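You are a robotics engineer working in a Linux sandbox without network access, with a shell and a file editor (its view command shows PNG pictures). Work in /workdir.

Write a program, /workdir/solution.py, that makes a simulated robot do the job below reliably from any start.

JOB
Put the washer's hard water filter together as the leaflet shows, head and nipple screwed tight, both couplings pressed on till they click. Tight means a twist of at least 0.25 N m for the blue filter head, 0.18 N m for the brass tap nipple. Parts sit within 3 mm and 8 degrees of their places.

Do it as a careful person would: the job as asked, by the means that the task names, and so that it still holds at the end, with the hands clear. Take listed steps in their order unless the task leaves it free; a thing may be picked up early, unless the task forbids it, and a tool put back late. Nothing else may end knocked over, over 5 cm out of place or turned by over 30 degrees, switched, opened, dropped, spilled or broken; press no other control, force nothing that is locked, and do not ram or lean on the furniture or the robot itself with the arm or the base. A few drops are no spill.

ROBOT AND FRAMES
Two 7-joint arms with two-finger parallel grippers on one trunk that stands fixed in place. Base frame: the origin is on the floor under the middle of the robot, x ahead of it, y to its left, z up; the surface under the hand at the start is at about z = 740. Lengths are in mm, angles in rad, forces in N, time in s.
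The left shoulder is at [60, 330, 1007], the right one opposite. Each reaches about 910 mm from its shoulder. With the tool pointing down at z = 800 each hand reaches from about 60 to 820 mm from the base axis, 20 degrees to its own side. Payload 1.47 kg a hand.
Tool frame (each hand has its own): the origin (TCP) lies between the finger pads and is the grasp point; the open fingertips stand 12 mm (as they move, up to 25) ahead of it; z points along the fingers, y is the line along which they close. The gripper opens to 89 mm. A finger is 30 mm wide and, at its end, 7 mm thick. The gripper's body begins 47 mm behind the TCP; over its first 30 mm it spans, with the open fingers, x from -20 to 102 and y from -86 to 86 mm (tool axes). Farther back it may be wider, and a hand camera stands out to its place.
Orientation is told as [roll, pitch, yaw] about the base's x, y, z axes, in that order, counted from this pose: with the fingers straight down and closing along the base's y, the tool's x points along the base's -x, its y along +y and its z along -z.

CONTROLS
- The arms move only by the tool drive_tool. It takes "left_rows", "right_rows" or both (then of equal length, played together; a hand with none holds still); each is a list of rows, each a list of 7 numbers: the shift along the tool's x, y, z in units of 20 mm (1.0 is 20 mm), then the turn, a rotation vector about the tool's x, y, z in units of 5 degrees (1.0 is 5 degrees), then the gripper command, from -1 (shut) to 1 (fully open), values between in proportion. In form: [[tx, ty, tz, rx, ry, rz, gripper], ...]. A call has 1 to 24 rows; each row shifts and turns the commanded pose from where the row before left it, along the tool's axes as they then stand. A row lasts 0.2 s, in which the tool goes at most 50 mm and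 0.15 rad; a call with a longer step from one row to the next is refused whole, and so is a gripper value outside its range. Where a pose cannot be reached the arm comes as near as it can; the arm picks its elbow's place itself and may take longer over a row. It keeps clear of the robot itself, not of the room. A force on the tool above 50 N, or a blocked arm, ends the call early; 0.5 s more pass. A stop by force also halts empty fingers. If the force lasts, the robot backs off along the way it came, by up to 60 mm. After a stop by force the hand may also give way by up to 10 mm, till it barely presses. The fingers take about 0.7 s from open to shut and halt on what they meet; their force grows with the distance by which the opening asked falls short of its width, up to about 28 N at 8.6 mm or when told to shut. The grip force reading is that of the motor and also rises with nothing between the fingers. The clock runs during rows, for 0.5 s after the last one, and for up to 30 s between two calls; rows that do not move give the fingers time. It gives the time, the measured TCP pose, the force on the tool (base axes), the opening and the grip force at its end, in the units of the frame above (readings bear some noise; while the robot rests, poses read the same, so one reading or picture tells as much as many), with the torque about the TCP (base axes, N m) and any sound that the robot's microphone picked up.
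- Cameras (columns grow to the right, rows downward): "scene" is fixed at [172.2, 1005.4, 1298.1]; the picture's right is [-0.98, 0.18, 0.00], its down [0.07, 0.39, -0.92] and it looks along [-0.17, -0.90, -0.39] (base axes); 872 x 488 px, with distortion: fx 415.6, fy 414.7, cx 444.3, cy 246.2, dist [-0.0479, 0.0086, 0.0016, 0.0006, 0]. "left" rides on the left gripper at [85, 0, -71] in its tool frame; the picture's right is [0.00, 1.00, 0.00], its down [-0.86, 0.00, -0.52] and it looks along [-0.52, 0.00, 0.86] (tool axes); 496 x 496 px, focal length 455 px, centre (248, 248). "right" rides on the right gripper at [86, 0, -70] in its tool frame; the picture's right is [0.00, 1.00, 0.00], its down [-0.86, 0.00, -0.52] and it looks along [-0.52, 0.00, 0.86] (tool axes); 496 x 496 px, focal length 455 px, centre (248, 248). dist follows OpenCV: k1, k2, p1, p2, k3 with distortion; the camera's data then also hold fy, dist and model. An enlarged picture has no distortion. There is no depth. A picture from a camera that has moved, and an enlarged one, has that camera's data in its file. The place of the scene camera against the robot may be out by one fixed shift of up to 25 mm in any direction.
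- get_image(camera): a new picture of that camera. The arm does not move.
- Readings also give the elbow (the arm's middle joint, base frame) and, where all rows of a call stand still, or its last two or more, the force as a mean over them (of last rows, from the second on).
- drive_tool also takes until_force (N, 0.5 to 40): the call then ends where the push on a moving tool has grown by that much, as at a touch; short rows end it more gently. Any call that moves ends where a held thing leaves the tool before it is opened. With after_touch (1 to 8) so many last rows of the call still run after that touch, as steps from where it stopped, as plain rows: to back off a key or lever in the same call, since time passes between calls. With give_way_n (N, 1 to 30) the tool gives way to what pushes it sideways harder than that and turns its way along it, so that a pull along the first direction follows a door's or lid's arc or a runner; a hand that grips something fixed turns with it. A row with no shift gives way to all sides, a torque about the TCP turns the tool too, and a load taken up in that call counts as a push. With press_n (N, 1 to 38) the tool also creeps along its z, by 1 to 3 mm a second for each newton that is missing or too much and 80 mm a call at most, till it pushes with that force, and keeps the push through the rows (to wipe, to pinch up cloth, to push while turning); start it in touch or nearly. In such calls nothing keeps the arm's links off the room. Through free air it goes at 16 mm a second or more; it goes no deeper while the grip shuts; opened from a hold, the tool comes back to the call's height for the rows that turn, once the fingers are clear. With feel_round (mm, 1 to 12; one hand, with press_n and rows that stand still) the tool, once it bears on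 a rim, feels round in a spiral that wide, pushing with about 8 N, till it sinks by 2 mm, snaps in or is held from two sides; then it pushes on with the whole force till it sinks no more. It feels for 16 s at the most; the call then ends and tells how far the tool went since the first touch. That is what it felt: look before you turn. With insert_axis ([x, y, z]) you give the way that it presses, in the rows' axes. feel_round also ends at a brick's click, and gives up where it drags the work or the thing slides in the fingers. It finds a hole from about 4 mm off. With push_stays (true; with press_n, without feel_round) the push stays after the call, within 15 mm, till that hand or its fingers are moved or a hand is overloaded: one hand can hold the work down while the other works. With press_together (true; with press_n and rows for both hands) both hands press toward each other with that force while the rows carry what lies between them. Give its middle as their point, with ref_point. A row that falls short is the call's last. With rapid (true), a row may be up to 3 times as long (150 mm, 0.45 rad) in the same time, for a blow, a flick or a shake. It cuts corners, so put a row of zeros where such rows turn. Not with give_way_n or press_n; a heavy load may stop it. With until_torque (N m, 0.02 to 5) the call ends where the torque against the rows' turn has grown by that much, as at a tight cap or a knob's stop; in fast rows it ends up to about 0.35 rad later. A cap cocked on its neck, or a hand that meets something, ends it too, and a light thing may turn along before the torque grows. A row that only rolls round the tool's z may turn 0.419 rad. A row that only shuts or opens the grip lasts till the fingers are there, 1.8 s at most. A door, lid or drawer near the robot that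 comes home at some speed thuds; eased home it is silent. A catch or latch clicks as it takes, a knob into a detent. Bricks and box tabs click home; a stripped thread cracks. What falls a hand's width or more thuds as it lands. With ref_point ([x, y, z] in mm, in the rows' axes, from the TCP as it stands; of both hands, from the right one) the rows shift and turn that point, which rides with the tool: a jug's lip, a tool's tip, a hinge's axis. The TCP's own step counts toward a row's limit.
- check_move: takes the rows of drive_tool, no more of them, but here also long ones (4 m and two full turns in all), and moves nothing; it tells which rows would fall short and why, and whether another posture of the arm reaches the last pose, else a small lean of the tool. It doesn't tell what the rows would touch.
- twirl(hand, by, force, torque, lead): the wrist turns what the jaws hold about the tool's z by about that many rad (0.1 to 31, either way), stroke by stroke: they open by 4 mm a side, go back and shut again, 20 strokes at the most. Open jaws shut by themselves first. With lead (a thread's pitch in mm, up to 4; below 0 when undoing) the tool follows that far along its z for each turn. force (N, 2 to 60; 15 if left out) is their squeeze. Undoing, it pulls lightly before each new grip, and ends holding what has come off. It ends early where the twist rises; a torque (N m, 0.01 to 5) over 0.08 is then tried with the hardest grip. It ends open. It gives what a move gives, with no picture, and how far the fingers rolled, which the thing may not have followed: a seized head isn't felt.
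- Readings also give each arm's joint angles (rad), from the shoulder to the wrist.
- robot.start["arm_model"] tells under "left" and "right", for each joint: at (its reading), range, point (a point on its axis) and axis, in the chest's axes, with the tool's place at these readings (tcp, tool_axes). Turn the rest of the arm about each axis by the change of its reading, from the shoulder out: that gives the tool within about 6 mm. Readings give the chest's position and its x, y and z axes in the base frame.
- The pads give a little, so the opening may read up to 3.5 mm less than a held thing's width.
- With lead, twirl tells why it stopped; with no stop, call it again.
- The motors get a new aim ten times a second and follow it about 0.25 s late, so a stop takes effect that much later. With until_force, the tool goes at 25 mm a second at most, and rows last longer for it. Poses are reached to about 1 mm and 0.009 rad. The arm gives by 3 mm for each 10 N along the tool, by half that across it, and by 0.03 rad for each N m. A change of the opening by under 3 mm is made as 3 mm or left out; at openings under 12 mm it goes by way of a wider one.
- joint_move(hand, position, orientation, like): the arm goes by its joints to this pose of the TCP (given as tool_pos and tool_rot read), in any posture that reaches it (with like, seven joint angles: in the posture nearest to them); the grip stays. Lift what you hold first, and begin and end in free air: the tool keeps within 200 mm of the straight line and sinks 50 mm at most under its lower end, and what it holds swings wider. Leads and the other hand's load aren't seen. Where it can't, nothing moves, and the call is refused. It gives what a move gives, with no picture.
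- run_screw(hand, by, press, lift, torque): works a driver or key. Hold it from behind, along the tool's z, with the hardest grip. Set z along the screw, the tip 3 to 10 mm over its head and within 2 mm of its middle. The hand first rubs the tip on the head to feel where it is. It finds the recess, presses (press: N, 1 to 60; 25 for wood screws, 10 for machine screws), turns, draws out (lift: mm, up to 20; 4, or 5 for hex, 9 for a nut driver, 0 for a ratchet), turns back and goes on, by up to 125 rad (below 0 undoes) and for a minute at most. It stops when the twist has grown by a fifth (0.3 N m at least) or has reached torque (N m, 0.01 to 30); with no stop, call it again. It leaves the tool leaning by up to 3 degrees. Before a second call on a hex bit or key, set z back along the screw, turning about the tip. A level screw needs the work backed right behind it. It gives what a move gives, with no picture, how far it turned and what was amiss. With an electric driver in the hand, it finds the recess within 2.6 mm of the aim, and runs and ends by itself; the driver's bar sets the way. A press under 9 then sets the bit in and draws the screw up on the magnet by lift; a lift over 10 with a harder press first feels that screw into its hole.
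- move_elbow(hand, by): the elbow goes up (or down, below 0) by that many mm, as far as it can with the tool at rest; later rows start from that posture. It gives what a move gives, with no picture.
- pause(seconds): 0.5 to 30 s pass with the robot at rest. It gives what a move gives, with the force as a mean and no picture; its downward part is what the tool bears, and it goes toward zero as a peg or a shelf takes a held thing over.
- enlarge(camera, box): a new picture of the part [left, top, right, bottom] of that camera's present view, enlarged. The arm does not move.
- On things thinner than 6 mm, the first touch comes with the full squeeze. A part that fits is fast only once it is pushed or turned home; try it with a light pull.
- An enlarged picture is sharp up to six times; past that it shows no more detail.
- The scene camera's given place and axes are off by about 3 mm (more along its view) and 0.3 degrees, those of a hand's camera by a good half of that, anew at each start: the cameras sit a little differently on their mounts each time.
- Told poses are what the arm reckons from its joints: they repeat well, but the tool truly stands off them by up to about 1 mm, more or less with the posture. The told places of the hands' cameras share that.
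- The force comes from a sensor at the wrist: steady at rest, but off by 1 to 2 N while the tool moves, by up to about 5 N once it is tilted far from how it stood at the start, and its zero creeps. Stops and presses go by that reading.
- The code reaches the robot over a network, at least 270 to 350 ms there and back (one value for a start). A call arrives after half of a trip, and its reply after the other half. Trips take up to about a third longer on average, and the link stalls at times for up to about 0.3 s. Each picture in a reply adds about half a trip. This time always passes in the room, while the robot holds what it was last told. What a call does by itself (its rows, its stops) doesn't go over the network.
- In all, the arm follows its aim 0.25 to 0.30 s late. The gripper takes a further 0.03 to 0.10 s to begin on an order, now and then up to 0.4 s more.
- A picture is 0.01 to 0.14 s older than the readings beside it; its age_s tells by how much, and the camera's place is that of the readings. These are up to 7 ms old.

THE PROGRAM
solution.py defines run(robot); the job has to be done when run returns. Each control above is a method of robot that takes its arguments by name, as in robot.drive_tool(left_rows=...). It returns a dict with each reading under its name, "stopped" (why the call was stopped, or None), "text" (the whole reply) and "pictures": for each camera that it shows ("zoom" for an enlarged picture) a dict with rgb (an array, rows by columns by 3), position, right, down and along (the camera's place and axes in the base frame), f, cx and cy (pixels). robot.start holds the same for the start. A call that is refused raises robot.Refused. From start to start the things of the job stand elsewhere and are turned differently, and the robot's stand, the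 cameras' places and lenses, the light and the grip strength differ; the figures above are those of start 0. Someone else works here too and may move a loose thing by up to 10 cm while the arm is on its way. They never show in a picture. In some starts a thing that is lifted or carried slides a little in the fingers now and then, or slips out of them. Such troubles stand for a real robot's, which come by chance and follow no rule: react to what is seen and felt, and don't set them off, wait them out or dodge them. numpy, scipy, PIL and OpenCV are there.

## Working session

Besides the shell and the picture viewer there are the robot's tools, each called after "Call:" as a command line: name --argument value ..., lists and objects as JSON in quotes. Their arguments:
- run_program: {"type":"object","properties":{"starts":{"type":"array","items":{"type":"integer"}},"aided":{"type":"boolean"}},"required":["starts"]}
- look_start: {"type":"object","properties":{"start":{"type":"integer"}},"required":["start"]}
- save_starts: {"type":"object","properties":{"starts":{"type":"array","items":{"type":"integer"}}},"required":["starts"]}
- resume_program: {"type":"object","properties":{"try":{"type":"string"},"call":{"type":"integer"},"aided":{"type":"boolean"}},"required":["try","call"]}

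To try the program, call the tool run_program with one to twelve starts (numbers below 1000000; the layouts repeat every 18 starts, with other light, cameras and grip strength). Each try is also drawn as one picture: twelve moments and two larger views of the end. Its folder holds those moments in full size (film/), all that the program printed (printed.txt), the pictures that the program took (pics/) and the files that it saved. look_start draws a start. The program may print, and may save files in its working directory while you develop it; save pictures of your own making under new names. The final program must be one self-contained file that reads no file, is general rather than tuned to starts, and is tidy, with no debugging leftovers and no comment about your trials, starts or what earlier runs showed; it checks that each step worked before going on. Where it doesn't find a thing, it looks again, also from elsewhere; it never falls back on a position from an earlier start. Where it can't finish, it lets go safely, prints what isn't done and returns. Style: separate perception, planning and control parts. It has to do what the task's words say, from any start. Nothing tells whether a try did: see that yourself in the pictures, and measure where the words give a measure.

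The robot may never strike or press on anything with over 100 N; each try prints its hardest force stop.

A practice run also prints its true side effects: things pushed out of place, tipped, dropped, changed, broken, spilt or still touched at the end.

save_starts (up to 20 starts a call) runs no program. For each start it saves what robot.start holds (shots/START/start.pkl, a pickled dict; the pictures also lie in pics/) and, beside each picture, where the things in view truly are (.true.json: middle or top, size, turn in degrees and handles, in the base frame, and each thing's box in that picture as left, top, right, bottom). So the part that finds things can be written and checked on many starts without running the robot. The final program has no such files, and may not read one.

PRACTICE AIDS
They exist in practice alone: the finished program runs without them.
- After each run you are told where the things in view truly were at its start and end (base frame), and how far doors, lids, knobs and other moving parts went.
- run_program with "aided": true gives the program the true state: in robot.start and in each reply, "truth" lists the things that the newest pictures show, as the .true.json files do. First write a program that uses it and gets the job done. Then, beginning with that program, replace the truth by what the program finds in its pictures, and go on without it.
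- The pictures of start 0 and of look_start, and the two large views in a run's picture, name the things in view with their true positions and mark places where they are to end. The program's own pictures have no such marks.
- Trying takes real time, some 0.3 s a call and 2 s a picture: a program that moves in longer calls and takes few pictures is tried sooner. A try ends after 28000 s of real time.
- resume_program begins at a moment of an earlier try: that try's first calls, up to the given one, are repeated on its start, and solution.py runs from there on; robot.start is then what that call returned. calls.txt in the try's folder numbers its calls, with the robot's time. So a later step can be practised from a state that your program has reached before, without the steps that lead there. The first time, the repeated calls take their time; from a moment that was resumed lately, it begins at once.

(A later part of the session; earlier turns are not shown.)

```bash
cd /workdir && cat src/3_planning.py
```

```text
# =====================================================================================
# Planning
# =====================================================================================

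HEADINGS = np.arange(0, 360, 15) * DEG
LEANS = np.array([0, -6, 6, -12, 12, -18, 18]) * DEG
FINGER_HALF_WIDTH = 15.0
STANDOFF = 75.0  # how far back along its fingers a hand waits before it closes in
HOVER = 62.0  # how far over its seat a held part waits
HOLD_OPENING = 78.0
STROKE = 125 * DEG
MIDFIELD = np.array([470.0, -100.0, TABLE])


class Arm:
    """The kinematics of one arm, for many poses at once, with its elbow up."""

    WRIST_REACH = 641.0
    FREE = [0, 1, 3, 4, 5]

    def __init__(self, model, chest):
        self.at, self.limits = np.array(model["at"]), np.array(model["range"])
        self.points, self.axes = chest.apply(model["point"]), unit(model["axis"]) @ chest.R.T
        self.tool = chest @ Pose(np.array(model["tcp"]), Rotation.from_matrix(np.transpose(model["tool_axes"])).as_matrix())
        self.shoulder = self.points[0]

    def forward(self, angles):
        """The tool's places and axes, and a point on each joint's axis with that axis."""
        count = len(angles)
        turns = turn((self.axes * (angles - self.at)[..., None]).reshape(-1, 3)).reshape(count, 7, 3, 3)
        rotation, shift = np.tile(np.eye(3), (count, 1, 1)), np.zeros((count, 3))
        points, axes = np.empty((count, 7, 3)), np.empty((count, 7, 3))
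        for i in range(7):
            points[:, i], axes[:, i] = rotation @ self.points[i] + shift, rotation @ self.axes[i]
            rotation = rotation @ turns[:, i]
            shift = points[:, i] - rotation @ self.points[i]
        return shift + rotation @ self.tool.p, rotation @ self.tool.R, points, axes

    def solve(self, poses):
        """Joint angles for the poses, and how awkward each posture is (inf where there is none)."""
        places, goals = np.array([pose.p for pose in poses]), np.array([pose.R for pose in poses])
        outward = places - 247 * goals[..., 2] - self.shoulder
        angles = np.tile([0.0, 0.2, 0.0, 1.7, 0.0, 1.2, 0.0], (len(poses), 1))
        angles[:, 0] = self.axes[0, 2] * np.arctan2(outward[:, 1], outward[:, 0])
        for _ in range(18):
            tips, frames, points, axes = self.forward(angles)
            error = np.hstack([(places - tips) / 300, goals[..., 2] - frames[..., 2]])
            slopes = np.concatenate([np.cross(axes, tips[:, None] - points) / 300,
                                     np.cross(axes, frames[:, None, :, 2])], 2)[:, self.FREE]
            step = np.linalg.solve(slopes @ slopes.transpose(0, 2, 1) + 1e-3 * np.eye(5), slopes @ error[..., None])[..., 0]
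            angles[:, self.FREE] += step * 0.5 / np.maximum(np.abs(step).max(1, keepdims=True), 0.5)
        tips, frames, points, _ = self.forward(angles)
        across = np.einsum("nij,ni->nj", frames, goals[..., 0])
        angles[:, 6] = wrap(np.sign(self.axes[6] @ self.tool.z) * np.arctan2(across[:, 1], across[:, 0]))
        spare = np.minimum(angles - self.limits[:, 0], self.limits[:, 1] - angles).min(1)
        stretch = np.linalg.norm(points[:, 5] - self.shoulder, axis=1)
        cost = (2 * ramp(spare, 0.5, 0.1) + 3 * ramp(stretch, 590, self.WRIST_REACH) + 3 * ramp(stretch, 280, 180)
                + 5 * ramp(angles[:, 5], 0.7, 0.3) + ramp(np.abs(angles[:, 4]), 0.8, 1.8))
        possible = ((np.linalg.norm(places - tips, axis=1) < 2) & (np.linalg.norm(error, axis=1) < 0.02) & (spare > 0.12)
                    & (stretch < self.WRIST_REACH) & (angles[:, 5] > 0.3))
        return angles, np.where(possible, cost, np.inf)


def spread_over(*spans, spacing=17.0):
    """Points on the faces of a box."""
    grids = [np.linspace(low, high, max(2, int(abs(high - low) / spacing) + 2)) for low, high in spans]
    return [point for point in product(*grids) if any(v in span for v, span in zip(point, spans))]


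@lru_cache(maxsize=100)
def hand_points(opening):
    """Points on the fingers, and on the rest of the hand with its camera, in the tool frame."""
    tip, inner = finger_reach(opening), opening / 2
    finger = (spread_over((-15, 15), (inner, inner + 7), (tip, tip - 11))
              + spread_over((-15, 15), (inner + 13, inner + 14), (tip - 11, tip - 37)))
    link = [point for x in (-12, 12) for point in np.linspace((x, inner + 22, tip - 34), (x, 53 + 0.4 * opening, -35 - 0.35 * opening), 4)]
    camera = [(x, y, z) for x, z in ((74, -79), (99, -64), (111, -84), (86, -98), (92, -81), (62, -106), (45, -117))
              for y in (-14, 0, 14)]
    body = (spread_over((-22, 28), (-53, 53), (-45, -100)) + spread_over((-38, 38), (-50, 50), (-110, -180), spacing=25.0)
            + spread_over((-57, -40), (-25, 25), (-80, -118), spacing=25.0))
    mirror = np.array([1, -1, 1])
    return np.vstack([finger, finger * mirror]), np.vstack([link, link * mirror, camera, body])


def outline_points(part):
    """Points on a part's outside, in its own frame."""
    if part is BOWL:
        return np.vstack([part.shape.rim[::8], outline_points(FLANGE) + UP * (NECK_TOP - 3)])
    return np.concatenate([Solid.around(radius, height, HEADINGS[::2]) for radius, height in part.shape.corners])


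@dataclass
class World:
    """What is believed: the room, the loose things and what has been fitted so far."""

    room: Room = field(default_factory=Room)
    things: dict = field(default_factory=dict)
    fitted: dict = field(default_factory=dict)  # the height of each fitted part's origin
    fast: set = field(default_factory=set)  # the parts that were felt to get tight or heard to click
    last_seen: dict = field(default_factory=dict)
    rest: np.ndarray = None  # where the ring's wooden rest stands
    station: np.ndarray = None  # where the bowl was found to be well placed

    def forget(self, part):
        self.last_seen[part] = self.things.pop(part).middle

    def seat(self, part, height):
        """The part upright at this height over its place in the filter."""
        bowl = self.things[BOWL].pose
        aside = SPIGOT_PLACE if part in (GREY_COUPLING, SPIGOT) else 0.0
        return Thing(part, bowl @ Pose(np.array([aside, 0.0, height]), np.eye(3)))

    def landmark(self, part=None):
        """What shows best where this part's seat is."""
        if part is GREY_COUPLING:
            return self.seat(SPIGOT, BASE_HEIGHT)
        for top in (NIPPLE, HEAD):
            if top in self.fitted:
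                return self.seat(top, self.fitted[top])
        return self.seat(ROD, ROD_HEIGHT) if RING in self.fitted else self.seat(FLANGE, FLANGE_HEIGHT)

    def posts_of(self, thing):
        """Upright cylinders (x, y, radius, top) that contain the thing."""
        shape = thing.part.shape
        if thing.part is not BOWL:
            ends = [thing.pose.p + thing.pose.z * shape.height * k for k in (0.25, 0.75)]
            lying = np.hypot(*thing.pose.z[:2])
            top = thing.middle[2] + shape.height / 2 * abs(thing.pose.z[2]) + shape.radius * lying
            return [(*end[:2], shape.radius + 3 * lying, top) for end in ends]
        spans = [(x, 31.0, BASE_HEIGHT) for x in (-5.0, 20.0, 45.0)] + [(0.0, 28.0, NECK_TOP), (SPIGOT_PLACE, 7.0, SPIGOT_TOP)]
        for part, height in self.fitted.items():
            spans.append((SPIGOT_PLACE * (part is GREY_COUPLING), part.shape.radius, height + part.shape.height))
        return [(*thing.pose.apply([x, 0, 0])[:2], radius, TABLE + top) for x, radius, top in spans]

    def posts(self, ignore=()):
        posts = [post for part, thing in self.things.items() if part not in ignore for post in self.posts_of(thing)]
        if BOWL not in self.things and BOWL in self.last_seen:
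            posts.append((*self.last_seen[BOWL][:2], 130.0, TABLE + 185))
        if self.rest is not None and RING not in ignore:
            posts.append((*self.rest[:2], REST_RADIUS, TABLE + REST_HEIGHT))
        return np.array(posts + self.room.clutter).reshape(-1, 4)

    def room_at(self, places, ignore=()):
        """How much bare table there is round each place."""
        posts = self.posts(ignore)
        gaps = np.linalg.norm(places[:, None, :2] - posts[:, :2], axis=2) - posts[:, 2]
        return np.minimum(gaps.min(1, initial=np.inf), self.room.inset(places) - 15)


@dataclass(frozen=True)
class Grasp:
    """Where a hand takes a thing, and how the thing then sits in its tool frame."""

    hand: object
    pose: Pose
    load: Thing
    width: float
    cost: float

    @property
    def opening(self):
        return self.width + {RING: 10.0, BOWL: 24.0}.get(self.load.part, 18.0)


def fingers_at(tips, axes, width):
    """The tool pose that puts the middle of the fingertips here."""
    return Pose(tips - finger_reach(width) * axes[:, 2], axes)


def backed_off(pose, distance=STANDOFF):
    return pose.shifted(-distance * pose.z)


def top_grasps(hand, thing, lean):
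    """Grasps of an upright thing from above, with the hand leaning so far toward its camera."""
    part = thing.part
    upright = thing.pose if part is BOWL else Pose(thing.pose.p, np.eye(3))
    walls = product((RING_WALL, -RING_WALL), (0, 5 * DEG, 10 * DEG)) if part is RING else [(0.0, 0.0)]
    for (aside, side), heading in product(walls, HEADINGS):
        axes = tool_axes(heading, lean)
        tips = upright.p + UP * (part.tips + 9 * abs(np.sin(lean))) + aside * axes[:, 1]
        load = Thing(part, fingers_at(tips, axes, part.width).inverse() @ upright)
        pose = fingers_at(tips, tool_axes(heading, lean, side * np.sign(aside)), part.width)
        swing = abs(load.pose.R[0, 0]) if part is BOWL else 0.0
        yield Grasp(hand, pose, load, part.width, (0.45 * abs(lean) + 0.5 * side) / DEG + swing)


def side_grasps(hand, thing, leans, side=0.0):
    """Grasps across a lying thing, with the hand leaning toward its top and by `side` round its axis."""
    part, heading = thing.part, thing.heading
    lying = Pose(thing.pose.p, tilted(heading, thing.tilt))
    for lean, camera_low in product(leans, (True, False)):
        axes = tool_axes(heading, lean) if camera_low else tool_axes(heading + np.pi, -lean)
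        half_edge = FINGER_HALF_WIDTH * (level(heading) * np.cos(lean) - UP * np.sin(lean))
        rise = TABLE + 2.0 + 22 * abs(side) - 2 * half_edge[2] - lying.p[2]
        corner = lying.p + UP * rise + level(heading) * (1.5 - rise * lying.z[2]) / np.sin(thing.tilt)
        load = fingers_at(corner + half_edge, axes, part.girth).inverse() @ lying
        yield Grasp(hand, lying.rolled(side) @ load.inverse(), Thing(part, load), part.girth, 0.4 * abs(side) / DEG)


def cheapest(options, costs, what):
    if not len(options) or not np.isfinite(np.min(costs)):
        raise NoWay(f"no way to {what}")
    return options[int(np.argmin(costs))]


class Planner:
    """Chooses poses and routes that the arms reach and that keep clear of everything."""

    def __init__(self, world, hands):
        self.world, self.hands = world, hands

    @staticmethod
    def _arm_balls(places, frames, joints):
        chain = [joints[:, 0], joints[:, 3], joints[:, 5], places - 247 * frames[..., 2], places - 170 * frames[..., 2]]
        centres = [start + k * (end - start) for start, end, count in zip(chain, chain[1:], (4, 6, 2, 2))
                   for k in np.arange(1, count + 1) / count]
        return np.stack(centres, 1), np.repeat([65.0, 62.0, 52.0, 42.0], (4, 6, 2, 2))

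    def _gaps_to_other_arm(self, hand, points, centres, radii):
        other = next(h for h in self.hands if h is not hand)
        (its_centres,), its_radii = self._arm_balls(*other.arm.forward(other.joints[None])[:3])
        its_hand = cKDTree(other.pose.apply(np.vstack(hand_points(round(other.opening)))))
        gaps = [its_hand.query(points, distance_upper_bound=80)[0] - 6, its_hand.query(centres)[0] - radii]
        for centre, radius in zip(its_centres, its_radii):
            gaps.append(np.linalg.norm(points[:, ::3] - centre, axis=2) - radius)
            gaps.append(np.linalg.norm(centres - centre, axis=2) - radius - radii)
        return gaps

    def clearance(self, hand, angles, opening, poses=None, load=None, ignore=(), landing=False, alone=False):
        """The least gap round hand, load and arm in each posture.

        In a `landing` the fingers and the load may come to the table; `alone` leaves the other arm out.
        """
        places, frames, joints, _ = hand.arm.forward(angles)
        if poses is not None:
            places, frames = np.array([pose.p for pose in poses]), np.array([pose.R for pose in poses])
        fingers, body = hand_points(round(opening))
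        carried = load.pose.apply(outline_points(load.part)) if load else np.zeros((0, 3))
        points = places[:, None] + np.vstack([body, fingers, carried]) @ frames.transpose(0, 2, 1)
        centres, radii = self._arm_balls(places, frames, joints)
        gaps = [points[:, :len(body) if landing else None, 2] - TABLE, self.world.room.clearance(points),
                centres[..., 2] - TABLE - radii, self.world.room.clearance(centres) - radii]
        lowest = points[..., 2].min(0)
        for x, y, radius, top in self.world.posts(ignore):
            low = points[:, lowest < top + 40]
            beside, above = np.hypot(low[..., 0] - x, low[..., 1] - y) - radius, low[..., 2] - top
            gaps.append(np.where((beside > 0) & (above > 0), np.hypot(beside, above), np.maximum(beside, above)))
            gaps.append(np.hypot(np.hypot(centres[..., 0] - x, centres[..., 1] - y), np.maximum(centres[..., 2] - top, 0)) - radii - radius)
        if not alone:
            gaps += self._gaps_to_other_arm(hand, points, centres, radii)
        return np.min([gap.min(1, initial=np.inf) for gap in gaps], 0)

    def rate(self, hand, poses, opening, least=3.0, **surroundings):
        """How awkward each pose is for the hand: inf where it is out of reach or has too little room."""
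        angles, costs = hand.arm.solve(poses)
        some = np.flatnonzero(np.isfinite(costs))
        if len(some):
            gaps = self.clearance(hand, angles[some], opening, [poses[i] for i in some], **surroundings)
            costs[some] += np.where(gaps < least, np.inf, 12 * np.exp(-np.maximum(gaps, 0) / 11))
        return costs

    def rate_landings(self, hand, poses, opening, ignore=(), load=None):
        """As `rate`, for poses to which the hand comes along its fingers."""
        costs = self.rate(hand, poses, opening, ignore=ignore, load=load, landing=True, alone=True)
        for distance, least in ((STANDOFF / 2, 3.0), (STANDOFF, 8.0)):
            some = np.flatnonzero(np.isfinite(costs))
            if len(some):
                costs[some] += 0.3 * self.rate(hand, [backed_off(poses[i], distance) for i in some], opening, least,
                                               ignore=ignore, alone=True)
        return costs

    def ranked(self, grasps):
        """Those of the grasps that can be made, the easiest first."""
        rated = []
        for hand in self.hands:
            own = [grasp for grasp in grasps if grasp.hand is hand]
            if own:
                costs = self.rate_landings(hand, [grasp.pose for grasp in own], own[0].opening, [own[0].load.part])
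                rated += [replace(g, cost=g.cost + c) for g, c in zip(own, costs) if np.isfinite(g.cost + c)]
        return sorted(rated, key=lambda grasp: grasp.cost)

    # Fitting parts

    def seatings(self, hand, step, load, width):
        """Tool poses that hold the load on the rim of its seat, and how awkward each is."""
        mouth, depth = self.world.seat(step.part, step.mouth).pose, step.mouth - (step.home if step.clicks else step.lodged)
        poses = [mouth.rolled(heading) @ load.pose.inverse() for heading in HEADINGS]
        ignore = [step.part] if step.part is GREY_COUPLING else [step.part, BOWL]
        costs = self.rate(hand, [pose.shifted(-depth * UP) for pose in poses], width + 12, ignore=ignore, landing=True, alone=True)
        costs += 0.3 * self.rate(hand, [pose.shifted(HOVER * UP) for pose in poses], width + 12, ignore=ignore, alone=True)
        over_all = max(HOVER, 210 - step.mouth) if YELLOW_COUPLING in self.world.fitted else HOVER
        return poses, costs + 0.5 * hand.arm.solve([pose.shifted(over_all * UP) for pose in poses])[1]

    def grasp_to_fit(self, thing, step):
        """The best grasp of an upright part with which it can also be fitted, or None."""
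        grasps = []
        for hand, lean in product(self.hands, (0.0,) if thing.part is RING else LEANS):
            own = list(top_grasps(hand, thing, lean))
            onward = self.seatings(hand, step, own[0].load, thing.part.width)[1].min()
            grasps += [replace(grasp, cost=grasp.cost + onward) for grasp in own if np.isfinite(onward)]
        return next(iter(self.ranked(grasps)), None)

    def grasp_on_seat(self, step):
        """The best grasp of a part that is on its seat."""
        seat = self.world.seat(step.part, self.world.fitted[step.part])
        grasps, costs = [], []
        for hand, lean in product(self.hands, LEANS):
            grasp = next(top_grasps(hand, seat, lean))
            poses, ratings = self.seatings(hand, step, grasp.load, grasp.width)
            grasps += [replace(grasp, pose=pose.shifted(UP * (self.world.fitted[step.part] - step.mouth))) for pose in poses]
            costs += list(grasp.cost + ratings)
        return cheapest(grasps, costs, f"take hold of the {step.part.name}")

    def fingertips_at(self, tips, opening, headings):
        """A hand and its pose, pointing down, with the middle of its fingertips here."""
        poses = [fingers_at(tips, tool_axes(heading), opening) for heading in headings]
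        costs = [self.rate_landings(hand, poses, opening, [BOWL]) for hand in self.hands]
        return cheapest(list(product(self.hands, poses)), np.concatenate(costs), "reach the top of the filter")

    # Moving things about on the table

    def _places(self, spacing):
        places = np.array(list(product(np.arange(300, 680, spacing), np.arange(-420, 200, spacing), [TABLE])))
        return places[self.world.room.inset(places) > 55]

    def free_spots(self, hand, part, near, count):
        """Roomy places on the table that the hand reaches with ease, not too far from here."""
        places = self._places(20.0)
        room = self.world.room_at(places, [part])
        reach = np.linalg.norm((places - hand.arm.shoulder)[:, :2], axis=1)
        costs = (0.06 * np.linalg.norm(places - near, axis=1) + 0.2 * np.maximum(np.abs(reach - 470) - 60, 0)
                 - np.minimum(room, 90) + 0.4 * np.maximum(170 - self.world.room.inset(places), 0))
        if BOWL in self.world.things:
            costs += 0.5 * np.maximum(190 - np.linalg.norm(places - self.world.things[BOWL].pose.p, axis=1), 0)
        spots = []
        for i in np.argsort(costs):
            if room[i] > part.shape.radius + 20 and len(spots) < count and all(level_distance(places[i], s) > 70 for s in spots):
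                spots.append(places[i])
        return spots

    def _landings(self, hand, load, opening, goals_for):
        goals, costs = goals_for(hand)
        poses = [goal.pose @ load.pose.inverse() for goal in goals]
        return goals, (costs + self.rate_landings(hand, poses, opening, [load.part], load) if goals else costs)

    def _best_move(self, grasps, goals_for, what):
        """The best of the grasps for reaching one of the goals, which `goals_for` lists with their costs."""
        goals_for = lru_cache(goals_for)
        costs = [grasp.cost + self._landings(grasp.hand, grasp.load, grasp.opening, goals_for)[1].min(initial=np.inf)
                 for grasp in grasps]
        return cheapest(grasps, costs, what), goals_for

    def landing(self, hand, goals_for):
        """The best of the goals for what the hand holds, as it holds it."""
        return cheapest(*self._landings(hand, hand.load, hand.opening + 18, goals_for), f"put the {hand.load.part.name} down")

    def _resting_goals(self, hand, part, near, tilts):
        ways = list(product(enumerate(self.free_spots(hand, part, at_height(near, TABLE), 5)), HEADINGS[::2], tilts))
        return ([resting(part, spot, heading, tilt) for (_, spot), heading, tilt in ways],
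                np.array([0.5 * rank + 8 * (tilt - tilts[0]) for (rank, _), _, tilt in ways]))

    def stand_up(self, thing):
        """How to take a lying thing and set it on its foot; let go a little aslant, it rights itself."""
        leans = np.arange(25, 61, 5) * DEG
        grasps = self.ranked([grasp for hand in self.hands for grasp in side_grasps(hand, thing, leans)])
        return self._best_move(grasps[:7], lambda hand: self._resting_goals(hand, thing.part, thing.middle, (6 * DEG, 14 * DEG)),
                               f"stand the {thing.part.name} up")

    def shift(self, thing):
        """How to bring a thing, as it rests, to where there is more room to handle it."""
        lying = thing.tilt > 30 * DEG

        def goals_for(hand):
            goals, costs = self._resting_goals(hand, thing.part, MIDFIELD, (thing.tilt * lying,))
            if lying and goals:
                onward = [list(side_grasps(hand, goal, [50 * DEG]))[1] for goal in goals]
                costs = costs + self.rate_landings(hand, [g.pose for g in onward], onward[0].opening, [thing.part])
            return goals, costs

        if lying:
            grasps = [g for hand, side in product(self.hands, (0, -10, 10, -18, 18))
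                      for g in side_grasps(hand, thing, np.arange(-30, 31, 10) * DEG, side * DEG)]
        else:
            grasps = [g for hand in self.hands for lean in (0, -10, 10, -20) for g in top_grasps(hand, thing, lean * DEG)]
        return self._best_move(self.ranked(grasps)[:3], goals_for, f"shift the {thing.part.name}")

    def put_aside(self, hand):
        """Where to set down what the hand holds, in the attitude in which it is held."""
        held = Thing(hand.load.part, hand.pose @ hand.load.pose)
        tilts = (held.tilt,) if held.tilt > 30 * DEG else (0.0,)
        return self.landing(hand, lambda _: self._resting_goals(hand, held.part, held.middle, tilts))

    # The bowl's station

    @staticmethod
    def hold_pose(bowl):
        """Where the left hand pinches the base, leaning in over the spigot."""
        axes = tool_axes(heading_of(bowl.R[:, 0]), 37 * DEG)
        return fingers_at(bowl.apply([55.0, 0.0, 2.0]) - FINGER_HALF_WIDTH * axes[:, 0], axes, 2 * BASE_HALF_WIDTH)

    def rate_stations(self, bowls):
        """How awkward the job would be with the bowl at each of these poses."""
        left = self.hands[0]
        gone = [BOWL] + [step.part for step in LEAFLET[:4]] + [HEAD]
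        costs = self.rate_landings(left, [self.hold_pose(bowl) for bowl in bowls], HOLD_OPENING, gone)
        costs += np.array([4 * abs(wrap(heading_of(bowl.R[:, 0]) - 80 * DEG)) ** 2 for bowl in bowls])
        for hand, height in zip(self.hands, (220.0, 290.0)):
            away = [heading_of(bowl.p - hand.arm.shoulder) for bowl in bowls]
            costs += hand.arm.solve([Pose(bowl.p + height * UP, tool_axes(h)) for bowl, h in zip(bowls, away)])[1]
            costs += [3 * ramp(level_distance(bowl.p, hand.arm.shoulder), 540, 660) for bowl in bowls]
        axis, toe = (self.world.room_at(np.array([bowl.apply([x, 0, 0]) for bowl in bowls]), [BOWL]) for x in (0, 45))
        return np.where(np.minimum(axis, toe) < 42, np.inf, costs + 8 * ramp(axis, 105, 45) ** 2 + 2 * ramp(toe, 70, 40))

    def move_to_station(self):
        """How to bring the bowl to where both hands can work on it; None if it is well placed."""
        bowl = self.world.things[BOWL]
        places = self._places(20.0)
        places = places[(self.world.room_at(places, [BOWL]) > 42) & (places[:, 1] > -220)]
        stations = [Pose(place, tilted(heading * DEG)) for place in places for heading in (55, 75, 95)]
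        costs = self.rate_stations([bowl.pose] + stations)
        if costs[0] < costs.min() + 3:
            return None
        costs = costs[1:] + 0.004 * np.array([level_distance(station.p, bowl.pose.p) for station in stations])
        best = np.argsort(costs)[:25]
        grasps = self.ranked([g for hand in self.hands for lean in (0, -8, 8) for g in top_grasps(hand, bowl, lean * DEG)])
        return self._best_move(grasps[:14], lambda _: ([Thing(BOWL, stations[i]) for i in best], costs[best]), "move the bowl")

    def stroke_start(self, hand, grip):
        """The roll of this grip on the tower from which a whole stroke of screwing is free."""
        starts = [Pose(grip, tool_axes(heading)) for heading in HEADINGS]
        stages = [[start.rolled(k * STROKE) for start in starts] for k in np.linspace(0, 1.1, 6)]
        costs = np.mean([self.rate(hand, poses, 66, ignore=[BOWL]) for poses in stages], 0)
        rolled = hand.arm.solve(stages[-1])[0][:, 6] - hand.arm.solve(starts)[0][:, 6]
        return cheapest(starts, np.where(np.abs(rolled) < np.pi, costs, np.inf), "turn the part")

    # Looking and travelling

    def viewpoint(self, hands, target, distance, slope, heading):
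        """A hand and its pose to see the target from this far, as nearly as may be from this side."""
        options, costs = [], []
        for hand in hands:
            mount = hand.lens.mount
            frames = [tool_axes(heading + offset, np.arccos(-mount.z[0]) - slope) for offset in HEADINGS]
            poses = [Pose(target - axes @ (mount.p + distance * mount.z), axes) for axes in frames]
            options += [(hand, pose) for pose in poses]
            costs += list(self.rate(hand, poses, hand.opening, 20.0, alone=True) + 6 * np.abs(wrap(HEADINGS)))
        return cheapest(options, costs, "get a view")

    def opposite_views(self, hand, point):
        """Four poses over a point: from two opposite sides, each near and far."""
        rounds = [[Pose(point + UP * height, tool_axes(heading + side)) for side, height in
                   ((0, 110), (0, 35), (np.pi, 35), (np.pi, 110))] for heading in HEADINGS]
        costs = self.rate(hand, sum(rounds, []), hand.opening, 10.0, alone=True).reshape(-1, 4).sum(1)
        return cheapest(rounds, costs, "look at the bowl from both sides")

    def _leg_is_clear(self, hand, start, end):
        """Whether the straight way between two postures has room, and more of it far from its ends."""
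        angles = np.linspace(start, end, 8 + int(12 * np.abs(end - start).max()))
        places, frames = hand.arm.forward(angles)[:2]
        astray = np.linalg.norm(np.cross(places - places[0], unit(places[-1] - places[0])), axis=1).max()
        if astray > 180 or places[:, 2].min() < min(places[[0, -1], 2]) - 40:
            return False
        gaps = self.clearance(hand, angles, hand.opening, load=hand.load, ignore=[hand.load.part] if hand.load else ())
        sweep = level_distance(places[0], places[-1]) + 100 * np.linalg.norm(turn_between(frames[0], frames[-1]))
        growth = np.linspace(0, 0.1 * sweep, len(gaps))
        return (gaps >= np.minimum(np.minimum(gaps[0] + growth, gaps[-1] + growth[::-1]) - 3, 22)).all()

    def routes(self, hand, goal):
        """Clear routes to the goal, the shortest first, as lists of (pose, joint angles)."""
        def above(pose):
            outward = at_height(pose.p - hand.arm.shoulder, 0.0)
            ways = [UP, UP - 0.45 * unit(outward)][:1 + (np.linalg.norm(outward) > 590)]
            return [pose.shifted(way * (z - pose.p[2])) for z in (835, 875, 925, 985, 1050) if z > pose.p[2] + 10 for way in ways]

        side = np.sign(hand.arm.shoulder[1])
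        hubs = [Pose(np.array([x, y * side, 1060.0]), tool_axes(heading))
                for x, y in ((300, 365), (430, 200), (450, 0))
                for heading in (heading_of(hand.pose.R[:, 0]), heading_of(goal.R[:, 0]), -0.3 * side)]
        poses, stages = [hand.pose, goal], []
        for stage in (above(hand.pose), hubs, above(goal)):
            stages.append([()] + [(len(poses) + i,) for i in range(len(stage))])
            poses += stage
        angles, costs = hand.arm.solve(poses)
        angles[0], costs[0] = hand.joints, 0.0
        ways = [(0, *sum(stops, ()), 1) for stops in product(*stages)]
        ways = [way for way in ways if np.isfinite(costs[list(way)]).all()]
        is_clear = lru_cache(None)(lambda start, end: self._leg_is_clear(hand, angles[start], angles[end]))
        for way in sorted(ways, key=lambda way: (0.4 + np.linalg.norm(np.diff(angles[list(way)], axis=0), axis=1)).sum()):
            if is_clear(*way[-2:]) and all(is_clear(*leg) for leg in zip(way, way[1:])):
                yield [(poses[i], angles[i]) for i in way[1:]]
```

```bash
cd /workdir && sed -n 1,300p src/4_control.py
```

```text
# =====================================================================================
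# Control
# =====================================================================================

FULLY_OPEN = 89.0
TOUCH = 3.5  # N
NUDGE = 12.0  # N
PRESS = 34.0  # N


class Refusal(Trouble):
    """The robot would not make a move."""


class Link:
    """The line to the robot; it keeps the newest readings."""

    def __init__(self, robot):
        self.robot, self.reading = robot, robot.start

    def call(self, control, **arguments):
        try:
            reply = getattr(self.robot, control)(**arguments)
        except self.robot.Refused as refusal:
            raise Refusal(f"{control} was refused: {refusal}") from None
        if "left_tool_pos" in reply:
            self.reading = reply
        return reply


class Hand:
    """One arm with its gripper and camera. `aim` is the commanded pose, `load` what it holds."""

    def __init__(self, link, side):
        self.link, self.side = link, side
        start = link.reading
        self.arm = Arm(start["arm_model"][side], Pose(np.array(start["chest position"], float), np.transpose(start["chest axes"])))
        self.lens = Lens(start["pictures"][side], self.pose)
        self.aim, self.asked = self.pose, min(self.opening, FULLY_OPEN)
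        self.load = None
        self.steadying = False

    def _read(self, name):
        return np.array(self.link.reading[f"{self.side}_{name}"], float)

    @property
    def pose(self):
        return Pose(self._read("tool_pos"), Rotation.from_euler("xyz", self._read("tool_rot")).as_matrix() @ TOOL_DOWN)

    @property
    def opening(self):
        return float(self._read("opening"))

    @property
    def joints(self):
        return self._read("joint angles")

    @property
    def load_height(self):
        return float((self.pose @ self.load.pose).p[2] - TABLE)

    def view(self, focus, radius=None, past_load=True):
        """A picture: the whole view, or an enlargement of a ball round the focus."""
        if radius is None:
            picture = self.link.call("get_image", camera=self.side)["pictures"][self.side]
        else:
            box = self.lens.box_round(self.pose, focus, radius)
            picture = self.link.call("enlarge", camera=self.side, box=box)["pictures"]["zoom"]
        if self.lens.cast is None:
            self.lens.learn_cast(picture)
        view = View(picture, self.lens, self.opening, focus)
        if self.load and past_load:
            view.cover((view.tool @ self.load.pose).apply(outline_points(self.load.part)), 1.5)
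        return view

    def _check_load(self):
        if self.load and self.opening < self.asked + 1.5:
            raise Trouble(f"the {self.load.part.name} has slipped")

    def follow(self, poses, **guards):
        """Go through the poses, one row each; return the robot's replies."""
        replies = []
        for first in range(0, len(poses), 24):
            batch = poses[first:first + 24]
            steps = [start.inverse() @ end for start, end in zip([self.aim, *batch], batch)]
            rows = [[*map(float, step.p / 20), *map(float, turn_between(np.eye(3), step.R) / (5 * DEG)),
                     float(2 * self.asked / FULLY_OPEN - 1)] for step in steps]
            replies.append(self.link.call("drive_tool", **{f"{self.side}_rows": rows}, **guards))
            strayed = np.linalg.norm(self.pose.p - batch[-1].p) > 3 and "until_force" not in guards
            self.aim = self.pose if replies[-1]["stopped"] or strayed else batch[-1]
            self._check_load()
            if replies[-1]["stopped"]:
                break
        return replies

    @staticmethod
    def line(start, goal, step):
        rotation = turn_between(start.R, goal.R)
        count = int(max(np.linalg.norm(goal.p - start.p) / step, np.linalg.norm(rotation) / 0.14)) + 1
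        return [Pose(start.p + k * (goal.p - start.p), turn(k * rotation) @ start.R) for k in np.arange(1, count + 1) / count]

    def slide(self, goal, step=20.0):
        """Go straight to the goal, through free air."""
        stopped = self.follow(self.line(self.aim, goal, step))[-1]["stopped"]
        if stopped:
            raise Trouble(stopped)

    def feel(self, goal, slow=10.0, force=TOUCH):
        """Go straight toward the goal, the last stretch slowly; tell whether something was touched."""
        way = goal.p - self.aim.p
        brink = goal.shifted(-unit(way) * slow)
        quick = self.line(self.aim, brink, 10.0) if np.linalg.norm(way) > slow + 2 else []
        poses = quick + self.line(brink if quick else self.aim, goal, 1.3)
        return bool(self.follow(poses, until_force=force)[-1]["stopped"])

    def trim(self, goal):
        """Go to the goal and take up what the arm falls short of it by."""
        self.slide(goal)
        short = goal.p - self.pose.p
        if np.linalg.norm(short[:2]) > 0.25:
            self.slide(self.aim.shifted(short))

    def swing(self, goal, angles):
        """Go to the goal by the joints."""
        reply = self.link.call("joint_move", hand=self.side, position=goal.p.tolist(), like=angles.tolist(),
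                               orientation=Rotation.from_matrix(goal.R @ TOOL_DOWN).as_euler("xyz").tolist())
        self.aim = self.pose if reply["stopped"] else goal
        self._check_load()
        if reply["stopped"]:
            raise Trouble(reply["stopped"])

    def twirl(self, twist, pitch):
        """Screw down what stands between the fingers, by a good turn; tell whether it is tight."""
        reply = self.link.call("twirl", hand=self.side, by=8.0, force=20, torque=twist, lead=pitch)
        self.aim, self.asked = self.pose, min(self.opening, FULLY_OPEN)
        return "rose to the torque" in reply["text"]

    def open_to(self, width):
        if abs(width - self.asked) > 1:
            self.asked = float(np.clip(width, 0, FULLY_OPEN))
            self.follow([self.aim])

    def close_on(self, width):
        """Squeeze something this wide; tell whether it is there."""
        self.open_to(max(width - 11, 4.5))
        return max(width - 4.5, self.asked + 1.5) < self.opening < width + 3.5

    def let_go(self, width):
        self.load = None
        self.open_to(width)


class Mover:
    """Takes the hands about the room."""

    def __init__(self, planner):
        self.planner, self.hands = planner, planner.hands

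    def _go(self, hand, goal):
        if np.linalg.norm(goal.p - hand.pose.p) < 2 and np.linalg.norm(turn_between(hand.pose.R, goal.R)) < 0.03:
            return
        for route in islice(self.planner.routes(hand, goal), 6):
            try:
                for pose, angles in route:
                    hand.swing(pose, angles)
                return
            except Refusal:
                continue
        raise NoWay(f"no clear way for the {hand.side} hand")

    def park(self, hand):
        side = np.sign(hand.arm.shoulder[1])
        self._go(hand, Pose(np.array([280.0, 365.0 * side, 1080.0]), tool_axes(-side * 80 * DEG)))

    def travel(self, hand, goal):
        """Take a hand to the goal, with the other one out of the way unless it is needed."""
        other = next(h for h in self.hands if h is not hand)
        if not other.steadying:
            try:
                self.park(other)
            except NoWay:
                self.park(hand)
                self.park(other)
        self._go(hand, goal)


class Scout:
    """Points the cameras at things and keeps the world up to date with what they show."""

    SURVEY = ((500, 130, 185), (480, -130, 175), (440, -410, 150), (660, -300, 165))

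    def __init__(self, world, mover):
        self.world, self.mover, self.hands = world, mover, mover.hands

    def _take_up(self, hands, target, distance, slope, heading):
        """Bring one of the hands to where its camera looks at the target."""
        hand, pose = self.mover.planner.viewpoint(hands, target, distance, slope, heading)
        if not hand.load:
            hand.open_to(FULLY_OPEN)
        self.mover.travel(hand, pose)
        return hand

    def _view_from(self, target, distance, slope, heading):
        hand = self._take_up(self.hands[:1] if target[1] > 60 else self.hands[1:], target, distance, slope, heading)
        return hand, hand.view(target)

    def _recognise(self, hand, view, wanted):
        """Look closely at each spot that might be a wanted part, and keep the best sighting of each."""
        things = self.world.things

        def vacant(place):
            taken = (thing.middle for thing in things.values() if thing.match > 0.62 or thing.part not in wanted)
            return self.world.room.holds(place) and all(level_distance(place, other) > 28 for other in taken)

        guesses = sorted((guess for part in wanted for guess in detect(view, part, vacant)), key=likelihood, reverse=True)
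        visited = []
        for guess in guesses:
            needed = things[guess.part].match - 0.1 if guess.part in things else 0.3
            if guess.match < needed or not vacant(guess.middle) or any(level_distance(guess.middle, v) < 20 for v in visited):
                continue
            visited.append(guess.middle)
            best = identify(hand.view(guess.middle, 95 if guess.part is BOWL else 48), guess)
            if best.part in wanted and best.match > (things[best.part].match if best.part in things else GOOD_MATCH):
                things[best.part] = best

    def survey(self):
        """Look over the whole table."""
        for x, y, heading in self.SURVEY:
            hand, view = self._view_from(np.array([x, y, TABLE]), 560, 66 * DEG, heading * DEG)
            self.world.room.add(view)
            self._recognise(hand, view, [BOWL] + [step.part for step in LEAFLET])
        if not self.world.things:
            raise Trouble("none of the parts is to be seen")
        self.world.room.measure(self.world.things.values())

    def locate(self, part):
        """The part; if its place isn't known, it is looked for where it was and then everywhere."""
        lookouts = [(self.world.last_seen[part], 400, 70, 180)] if part in self.world.last_seen else []
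        lookouts += [((x, y), 560, 66, heading) for x, y, heading in self.SURVEY]
        lookouts += [((x, y), 430, 60, 180 - np.sign(y) * 60) for x in (380, 620) for y in (-380, -130, 130)]
        for place, distance, slope, heading in lookouts:
            if part in self.world.things:
                break
            try:
                self._recognise(*self._view_from(at_height(place, TABLE), distance, slope * DEG, heading * DEG), [part])
            except Trouble:
                continue
        if part not in self.world.things:
            raise Trouble(f"the {part.name} is nowhere to be seen")
        return self.world.things[part]

    def confirm(self, hand, part):
        """Look at a part from where the hand is; it has to be about where it was."""
        thing = self.world.things[part]
        focus, radius = (thing.pose.apply([15, 0, 35]), 85) if part is BOWL else (thing.middle, part.shape.radius + 28)
        seen = recheck(hand.view(focus, radius), thing)
        if seen.match < (FAIR_MATCH if level_distance(seen.middle, thing.middle) < 5 else GOOD_MATCH):
            self.world.forget(part)
            raise Trouble(f"the {part.name} is not where it was")
        self.world.things[part] = seen
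        return seen

    def sight_landmark(self, hand, part=None):
        """Measure where the seat for this part is, and put the bowl there."""
        for again in (False, True):
            if again or part is GREY_COUPLING:
                self.confirm(hand, BOWL)
            landmark = self.world.landmark(part)
            view = hand.view(landmark.middle, landmark.part.shape.radius + 14)
            seen = fit_landmark(view, landmark)
            if seen.match > FAIR_MATCH:
                bowl = self.world.things[BOWL]
                self.world.things[BOWL] = replace(bowl, pose=bowl.pose.shifted(at_height(seen.pose.p - landmark.pose.p, 0)))
                return view, seen
        raise Trouble(f"the {landmark.part.name} does not show clearly")

    def sight_load(self, hand):
        """Measure how the held part sits between the fingers."""
        held = Thing(hand.load.part, hand.pose @ hand.load.pose)
        seen = fit_in_hand(hand.view(held.middle, held.part.shape.radius + 20, past_load=False), hand.load)
        if seen.match < POOR_MATCH:
            raise Trouble(f"the {held.part.name} does not show clearly in the hand")
        hand.load = seen

    def calibrate(self, hand):
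        """Learn how the hand's camera truly sits, from opposite views of the top of the filter."""
        if hand.lens.calibrated:
            return
        landmark = self.world.landmark()
        top = landmark.pose.p + UP * (landmark.part.shape.height + 16)
        hand.open_to(FULLY_OPEN)
        sightings = []
        for pose in self.mover.planner.opposite_views(hand, top):
            self.mover.travel(hand, pose)
            if not sightings:
                self.confirm(hand, BOWL)
            view, seen = self.sight_landmark(hand)
            sightings.append((view, seen.middle))
        hand.lens.calibrate(sightings)
        if not hand.lens.calibrated:
```

```bash
cd /workdir && sed -n 300,540p src/4_control.py; cat src/5_job.py
```

```text
        if not hand.lens.calibrated:
            raise Trouble("the views of the bowl do not agree")

    def inspect(self, step):
        """The part as it sits on its seat: seen from above if that is a hollow, else from the side."""
        bowl = self.locate(BOWL)
        seat = self.world.seat(step.part, (step.home + step.mouth) / 2)
        hand = min(self.hands, key=lambda hand: np.linalg.norm(hand.pose.p - seat.middle))
        if step.drops_in:
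            self._take_up([hand], self.world.seat(step.part, step.mouth).pose.p, 190, 62 * DEG, heading_of(hand.pose.R[:, 0]))
            self.sight_landmark(hand)
        else:
            self._take_up([hand], (seat.middle + bowl.middle) / 2, 260, 35 * DEG, bowl.heading + 70 * DEG)
            self.confirm(hand, BOWL)
        seat = self.world.seat(step.part, (step.home + step.mouth) / 2)
        view = hand.view(seat.middle, (step.mouth - step.home + step.part.shape.height) / 3 + step.part.shape.radius + 8)
        seen = fit_height(view, seat, step.home - 3, step.mouth + 4)
        return max(seen, fit_caught(view, seat), key=likelihood) if step.part is RING else seen


class Worker:
    """Handles the parts: takes, sets down, seats, screws and presses them."""

    SEARCH = ((0, 0), (-1.2, 0), (0, 1.1), (0, -1.1), (1.2, 0), (0, 0), (-2.4, 0), (-1.2, 1.4), (-1.2, -1.4), (2.4, 0))

    def __init__(self, world, mover, scout):
        self.world, self.mover, self.scout, self.planner = world, mover, scout, mover.planner
        self.left, self.right = mover.hands

    @staticmethod
    def _close_in(hand, pose, width, what):
        """From the standoff, come in along the fingers and squeeze."""
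        hand.slide(backed_off(pose, STANDOFF - 15))
        if hand.feel(pose, 5.0, 5.0) and np.linalg.norm(hand.pose.p - pose.p) > 2:
            raise Trouble(f"the fingers met something on their way to the {what}")
        if not hand.close_on(width):
            raise Trouble(f"the fingers missed the {what}")

    def take(self, grasp):
        """Make the grasp, after a close look, and lift the thing a little."""
        hand, part = grasp.hand, grasp.load.part
        believed = self.world.things[part]
        hand.open_to(min(hand.asked, grasp.opening))
        self.mover.travel(hand, backed_off(grasp.pose))
        hand.open_to(grasp.opening)
        seen = self.scout.confirm(hand, part)
        swivel = wrap(seen.heading - believed.heading)
        if np.linalg.norm(seen.middle - believed.middle) > 9 or max(abs(swivel), abs(seen.tilt - believed.tilt)) > 10 * DEG:
            raise Replan
        correction = Pose(at_height(seen.middle, believed.middle[2]), tilted(swivel)) @ Pose(-believed.middle, np.eye(3))
        pose = correction @ grasp.pose
        self._close_in(hand, pose, grasp.width, part.name)
        if part is RING and seen.pose.p[2] > TABLE + REST_HEIGHT / 2 and self.world.rest is None:
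            self.world.rest = seen.middle
        hand.load = grasp.load
        if part is not BOWL:
            self.world.forget(part)
        hand.slide(hand.aim.shifted(UP * 28), 10.0)

    def set_down(self, hand, goal):
        pose = goal.pose @ hand.load.pose.inverse()
        self.mover.travel(hand, pose.shifted(UP * 28))
        hand.feel(pose.shifted(-UP * 6), 12.0)
        part, width = hand.load.part, hand.opening
        self.world.things[part] = goal if goal.tilt > 30 * DEG or part is BOWL else resting(part, goal.pose.p, 0.0, 0.0)
        hand.let_go(width + (10 if part is RING else 18))
        hand.slide(backed_off(hand.aim), 12.0)

    def move(self, grasp, goals_for):
        """Take a thing and set it down at the best of the goals."""
        self.take(grasp)
        if grasp.load.part is not BOWL:
            self.scout.sight_load(grasp.hand)
        self.set_down(grasp.hand, self.planner.landing(grasp.hand, goals_for))

    def _line_up(self, hand, step):
        """Wait over the seat, measure seat and load, and give the pose that puts one on the other."""
        for _ in range(3):
            poses, costs = self.planner.seatings(hand, step, hand.load, hand.opening)
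            costs += [0.3 * np.linalg.norm(turn_between(hand.pose.R, pose.R)) for pose in poses]
            self.mover.travel(hand, cheapest(poses, costs, f"fit the {step.part.name}").shifted(HOVER * UP))
            self.scout.sight_landmark(hand, step.part)
            self.scout.sight_load(hand)
            axis = hand.pose.R @ hand.load.pose.z
            if angle_between(axis, UP) < 8 * DEG:
                axes = turn(np.cross(axis, UP) / np.sinc(angle_between(axis, UP) / np.pi)) @ hand.pose.R
                return Pose(self.world.seat(step.part, step.mouth).pose.p - axes @ hand.load.pose.p, axes)
        raise Trouble(f"the {step.part.name} does not hang straight")

    def _lower_in(self, hand, step):
        """Lower the held part into its seat, trying places round about if it meets the rim."""
        depth = step.mouth - step.lodged
        for offset in self.SEARCH:
            mouth = self._line_up(hand, step)
            hand.trim(mouth.shifted(mouth.R[:, :2] @ offset + 5 * UP))
            hand.feel(hand.aim.shifted(-UP * (5 + depth + 2)), 99.0, NUDGE if step.drops_in or step.clicks else TOUCH)
            if hand.load_height < step.lodged + min(0.6 * depth, 2.5):
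                return
            hand.slide(hand.aim.shifted(UP * (HOVER + step.mouth - hand.load_height)))
        raise Trouble(f"the {step.part.name} does not go into its seat")

    def _hook_on(self, hand, step):
        """Hook the ring's far side over the neck, draw it snug and tip the held side down."""
        mouth = self._line_up(hand, step)
        middle = mouth.apply(hand.load.pose.p)
        far = unit(at_height(middle - mouth.p, 0.0))
        hook = middle + RING_BORE * far

        def hooked(tilt, out, up):
            return Pose(hook + out * far + up * UP, turn(np.cross(UP, far) * tilt)) @ mouth.shifted(-hook)

        hand.trim(hooked(12 * DEG, 4.0, 6.0))
        hand.feel(hooked(12 * DEG, 4.0, -2.5), 99.0)
        hand.slide(hooked(12 * DEG, -1.5, -2.5), 1.5)
        hand.follow([hooked(tilt * DEG, -1.5, -2.5 - (12 - tilt) / 5) for tilt in range(11, 1, -1)], until_force=TOUCH)

    def _press_home(self, hand, step):
        goal = hand.aim.shifted(-UP * (hand.load_height - step.home + 14))
        replies = hand.follow(hand.line(hand.aim, goal, 1.2), until_force=PRESS)
        hand.slide(hand.pose)
        if any("click" in reply["text"] for reply in replies):
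            self.world.fast.add(step.part)

    @staticmethod
    def _leave(hand):
        hand.let_go(hand.opening + (8 if hand.load.part is RING else 12))
        hand.slide(backed_off(hand.aim), 12.0)

    def seat(self, hand, step):
        """Put the held part on its seat, press it home if it is a coupling, and let go."""
        if step.part is RING:
            self._hook_on(hand, step)
        else:
            self._lower_in(hand, step)
        if step.clicks:
            self._press_home(hand, step)
        elif not step.pitch:
            hand.slide(hand.pose.shifted(0.4 * UP))
        self.world.fitted[step.part] = step.lodged if step.pitch else step.home
        self._leave(hand)

    def press_again(self, step):
        """Take hold of a coupling on its seat and press it home."""
        grasp = self.planner.grasp_on_seat(step)
        hand = grasp.hand
        hand.open_to(grasp.opening)
        self.mover.travel(hand, backed_off(grasp.pose))
        self._close_in(hand, grasp.pose, grasp.width, step.part.name)
        hand.load = grasp.load
        self._press_home(hand, step)
        self._leave(hand)

    def tamp(self, step):
        """With the fingertips, push a part that sticks out of its hollow down to the rim."""
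        opening = 13.0
        hand, pose = self.planner.fingertips_at(self.world.seat(step.part, step.mouth + 1).pose.p, opening, HEADINGS)
        hand.open_to(opening)
        self.mover.travel(hand, backed_off(pose))
        hand.feel(pose, 30.0, NUDGE)
        hand.slide(backed_off(hand.aim), 12.0)

    def coax(self, ring):
        """With one fingertip, stroke the caught side of the ring off the rim and down the neck."""
        opening, high = 70.0, -level(heading_of(ring.pose.z))
        path = [self.world.seat(RING, z).pose.p + (r - opening / 2) * high for r, z in ((14, 113), (24.2, 104), (24.2, 93))]
        hand, pose = self.planner.fingertips_at(path[0], opening, heading_of(high) + np.array([-np.pi, np.pi]) / 2)
        hand.open_to(opening)
        self.mover.travel(hand, backed_off(pose))
        hand.slide(pose)
        for point in path[1:]:
            hand.feel(pose.shifted(point - path[0]), 99.0, 8.0)
        hand.slide(backed_off(hand.aim), 12.0)

    def steady_bowl(self):
        """Pinch the base with the left hand."""
        hand = self.left
        pose = self.planner.hold_pose(self.world.things[BOWL].pose)
        if not np.isfinite(self.planner.rate_landings(hand, [pose], HOLD_OPENING, [BOWL])[0]):
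            raise Trouble("no way to hold the base")
        hand.open_to(HOLD_OPENING)
        self.mover.travel(hand, backed_off(pose))
        self._close_in(hand, self.planner.hold_pose(self.scout.confirm(hand, BOWL).pose), 2 * BASE_HALF_WIDTH, "base")
        hand.steadying = True

    def free_bowl(self):
        self.left.open_to(HOLD_OPENING)
        self.left.steadying = False
        self.left.slide(backed_off(self.left.aim), 12.0)

    def screw(self, step):
        """With the base held, turn the part down its thread till it is tight."""
        hand, part = self.right, step.part

        def grip_point(height):
            return self.world.seat(part, height + part.tips + finger_reach(part.width)).pose.p

        self.steady_bowl()
        height = self.world.fitted[part]
        hand.open_to(part.width + 12)
        start = self.planner.stroke_start(hand, grip_point(height))
        self.mover.travel(hand, backed_off(start))
        self.scout.sight_landmark(hand)
        self._close_in(hand, Pose(grip_point(height), start.R), part.width, part.name)
        for _ in range(6):
            if hand.twirl(step.twist, step.pitch):
                self.world.fast.add(part)
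                break
            height = max(height - step.pitch * 8.0 / (2 * np.pi), step.home)
            hand.slide(Pose(grip_point(height), start.R))
        self.world.fitted[part] = step.home
        hand.open_to(part.width + 12)
        hand.slide(backed_off(hand.aim), 12.0)
        self.free_bowl()

    def make_safe(self):
        """After a mishap: get the hands away from things, and put down what they hold."""
        for hand in (self.right, self.left):
            if hand.load:
                load, hand.load = hand.load, None
                self.world.last_seen[load.part] = hand.pose.p
                if hand.opening < hand.asked + 1.5:
                    hand.open_to(0)
                if hand.opening > 3:
                    hand.load = load
                elif load.part is BOWL:
                    self.world.forget(BOWL)
            elif hand.asked < hand.opening - 1.5:
                hand.open_to(hand.opening + 12)
            hand.steadying = False
            if hand.pose.p[2] < TABLE + 220:
                hand.feel(backed_off(hand.aim, 55), 0.0, 15.0)
        for hand in (self.right, self.left):
            if hand.load:
                self.scout.locate(BOWL)
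                self.set_down(hand, self.planner.put_aside(hand))


# =====================================================================================
# The job
# =====================================================================================


class Job:
    """Works through the leaflet, checking each step and trying it again if need be."""

    TRIES = 9

    def __init__(self, robot):
        link = Link(robot)
        self.world = World()
        self.planner = Planner(self.world, (Hand(link, "left"), Hand(link, "right")))
        self.mover = Mover(self.planner)
        self.scout = Scout(self.world, self.mover)
        self.worker = Worker(self.world, self.mover, self.scout)
        self.done = []

    def persist(self, action, *arguments):
        """Do something, making things safe and starting it anew after each mishap."""
        for _ in range(self.TRIES):
            try:
                return action(*arguments)
            except Replan:
                continue
            except Trouble as trouble:
                print(f"Trying again: {trouble}.")
                self.tidy(self.worker.make_safe)
        raise Trouble("too many tries")

    @staticmethod
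    def tidy(action, *arguments):
        try:
            action(*arguments)
        except Trouble as trouble:
            print(f"While clearing up: {trouble}.")

    def station_bowl(self):
        """See to it that the bowl stands where both hands can work on it."""
        bowl = self.scout.locate(BOWL)
        if self.world.station is None or level_distance(bowl.pose.p, self.world.station) > 15:
            move = self.planner.move_to_station()
            if move:
                self.worker.move(*move)
            self.world.station = self.world.things[BOWL].pose.p

    def fetch(self, step):
        """Get the part into a hand, upright; stand it up or shift it first if it needs that."""
        for _ in range(4):
            thing = self.scout.locate(step.part)
            if thing.tilt < 30 * DEG:
                grasp = self.planner.grasp_to_fit(thing, step)
                if grasp:
                    self.scout.calibrate(grasp.hand)
                    self.worker.take(grasp)
                    return grasp.hand
                move = self.planner.shift(thing)
            else:
                try:
                    move = self.planner.stand_up(thing)
                except Trouble:
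                    move = self.planner.shift(thing)
            self.worker.move(*move)
        raise Trouble(f"the {step.part.name} does not stay upright")

    def is_home(self, step):
        """Look at a fitted part; tell whether it is where it belongs and fast, and how it was seen."""
        seen = self.scout.inspect(step)
        height = seen.pose.p[2] - TABLE
        if step.drops_in and step.part is not ORANGE_CARTRIDGE:
            return seen.match < GOOD_MATCH or height + step.part.shape.height < step.mouth + 6, seen
        if seen.match < POOR_MATCH:
            del self.world.fitted[step.part]
            self.world.last_seen[step.part] = self.world.things[BOWL].pose.p
            raise Trouble(f"the {step.part.name} is not on its seat")
        self.world.fitted[step.part] = max(height, step.home)
        loose = (step.pitch or step.clicks) and step.part not in self.world.fast
        return not loose and height < step.home + 3 and seen.tilt < 8 * DEG, seen

    def fit(self, step):
        """One step of the leaflet: put the part on its seat, work it home and see that it is."""
        if step.part not in self.world.fitted:
            self.station_bowl()
            self.scout.calibrate(self.worker.right)
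            self.worker.seat(self.fetch(step), step)
        for _ in range(4):
            home, seen = self.is_home(step)
            if home:
                self.world.fitted[step.part] = step.home
                return
            if step.pitch:
                self.station_bowl()
                self.worker.screw(step)
            elif step.clicks:
                self.worker.press_again(step)
            elif step.part is RING:
                self.worker.coax(seen)
            else:
                self.worker.tamp(step)
        raise Trouble(f"the {step.part.name} does not go home")

    def run(self):
        try:
            self.persist(self.scout.survey)
            for step in LEAFLET[len(self.done):]:
                self.persist(self.fit, step)
                self.done.append(step)
        except Trouble as trouble:
            print(f"Giving up: {trouble}.")
        for hand in self.planner.hands:
            self.tidy(self.mover.park, hand)
        undone = [step.part.name for step in LEAFLET if step not in self.done]
        print(f"Not fitted: {', '.join(undone)}." if undone else "The filter is put together.")


def run(robot):
    Job(robot).run()
```

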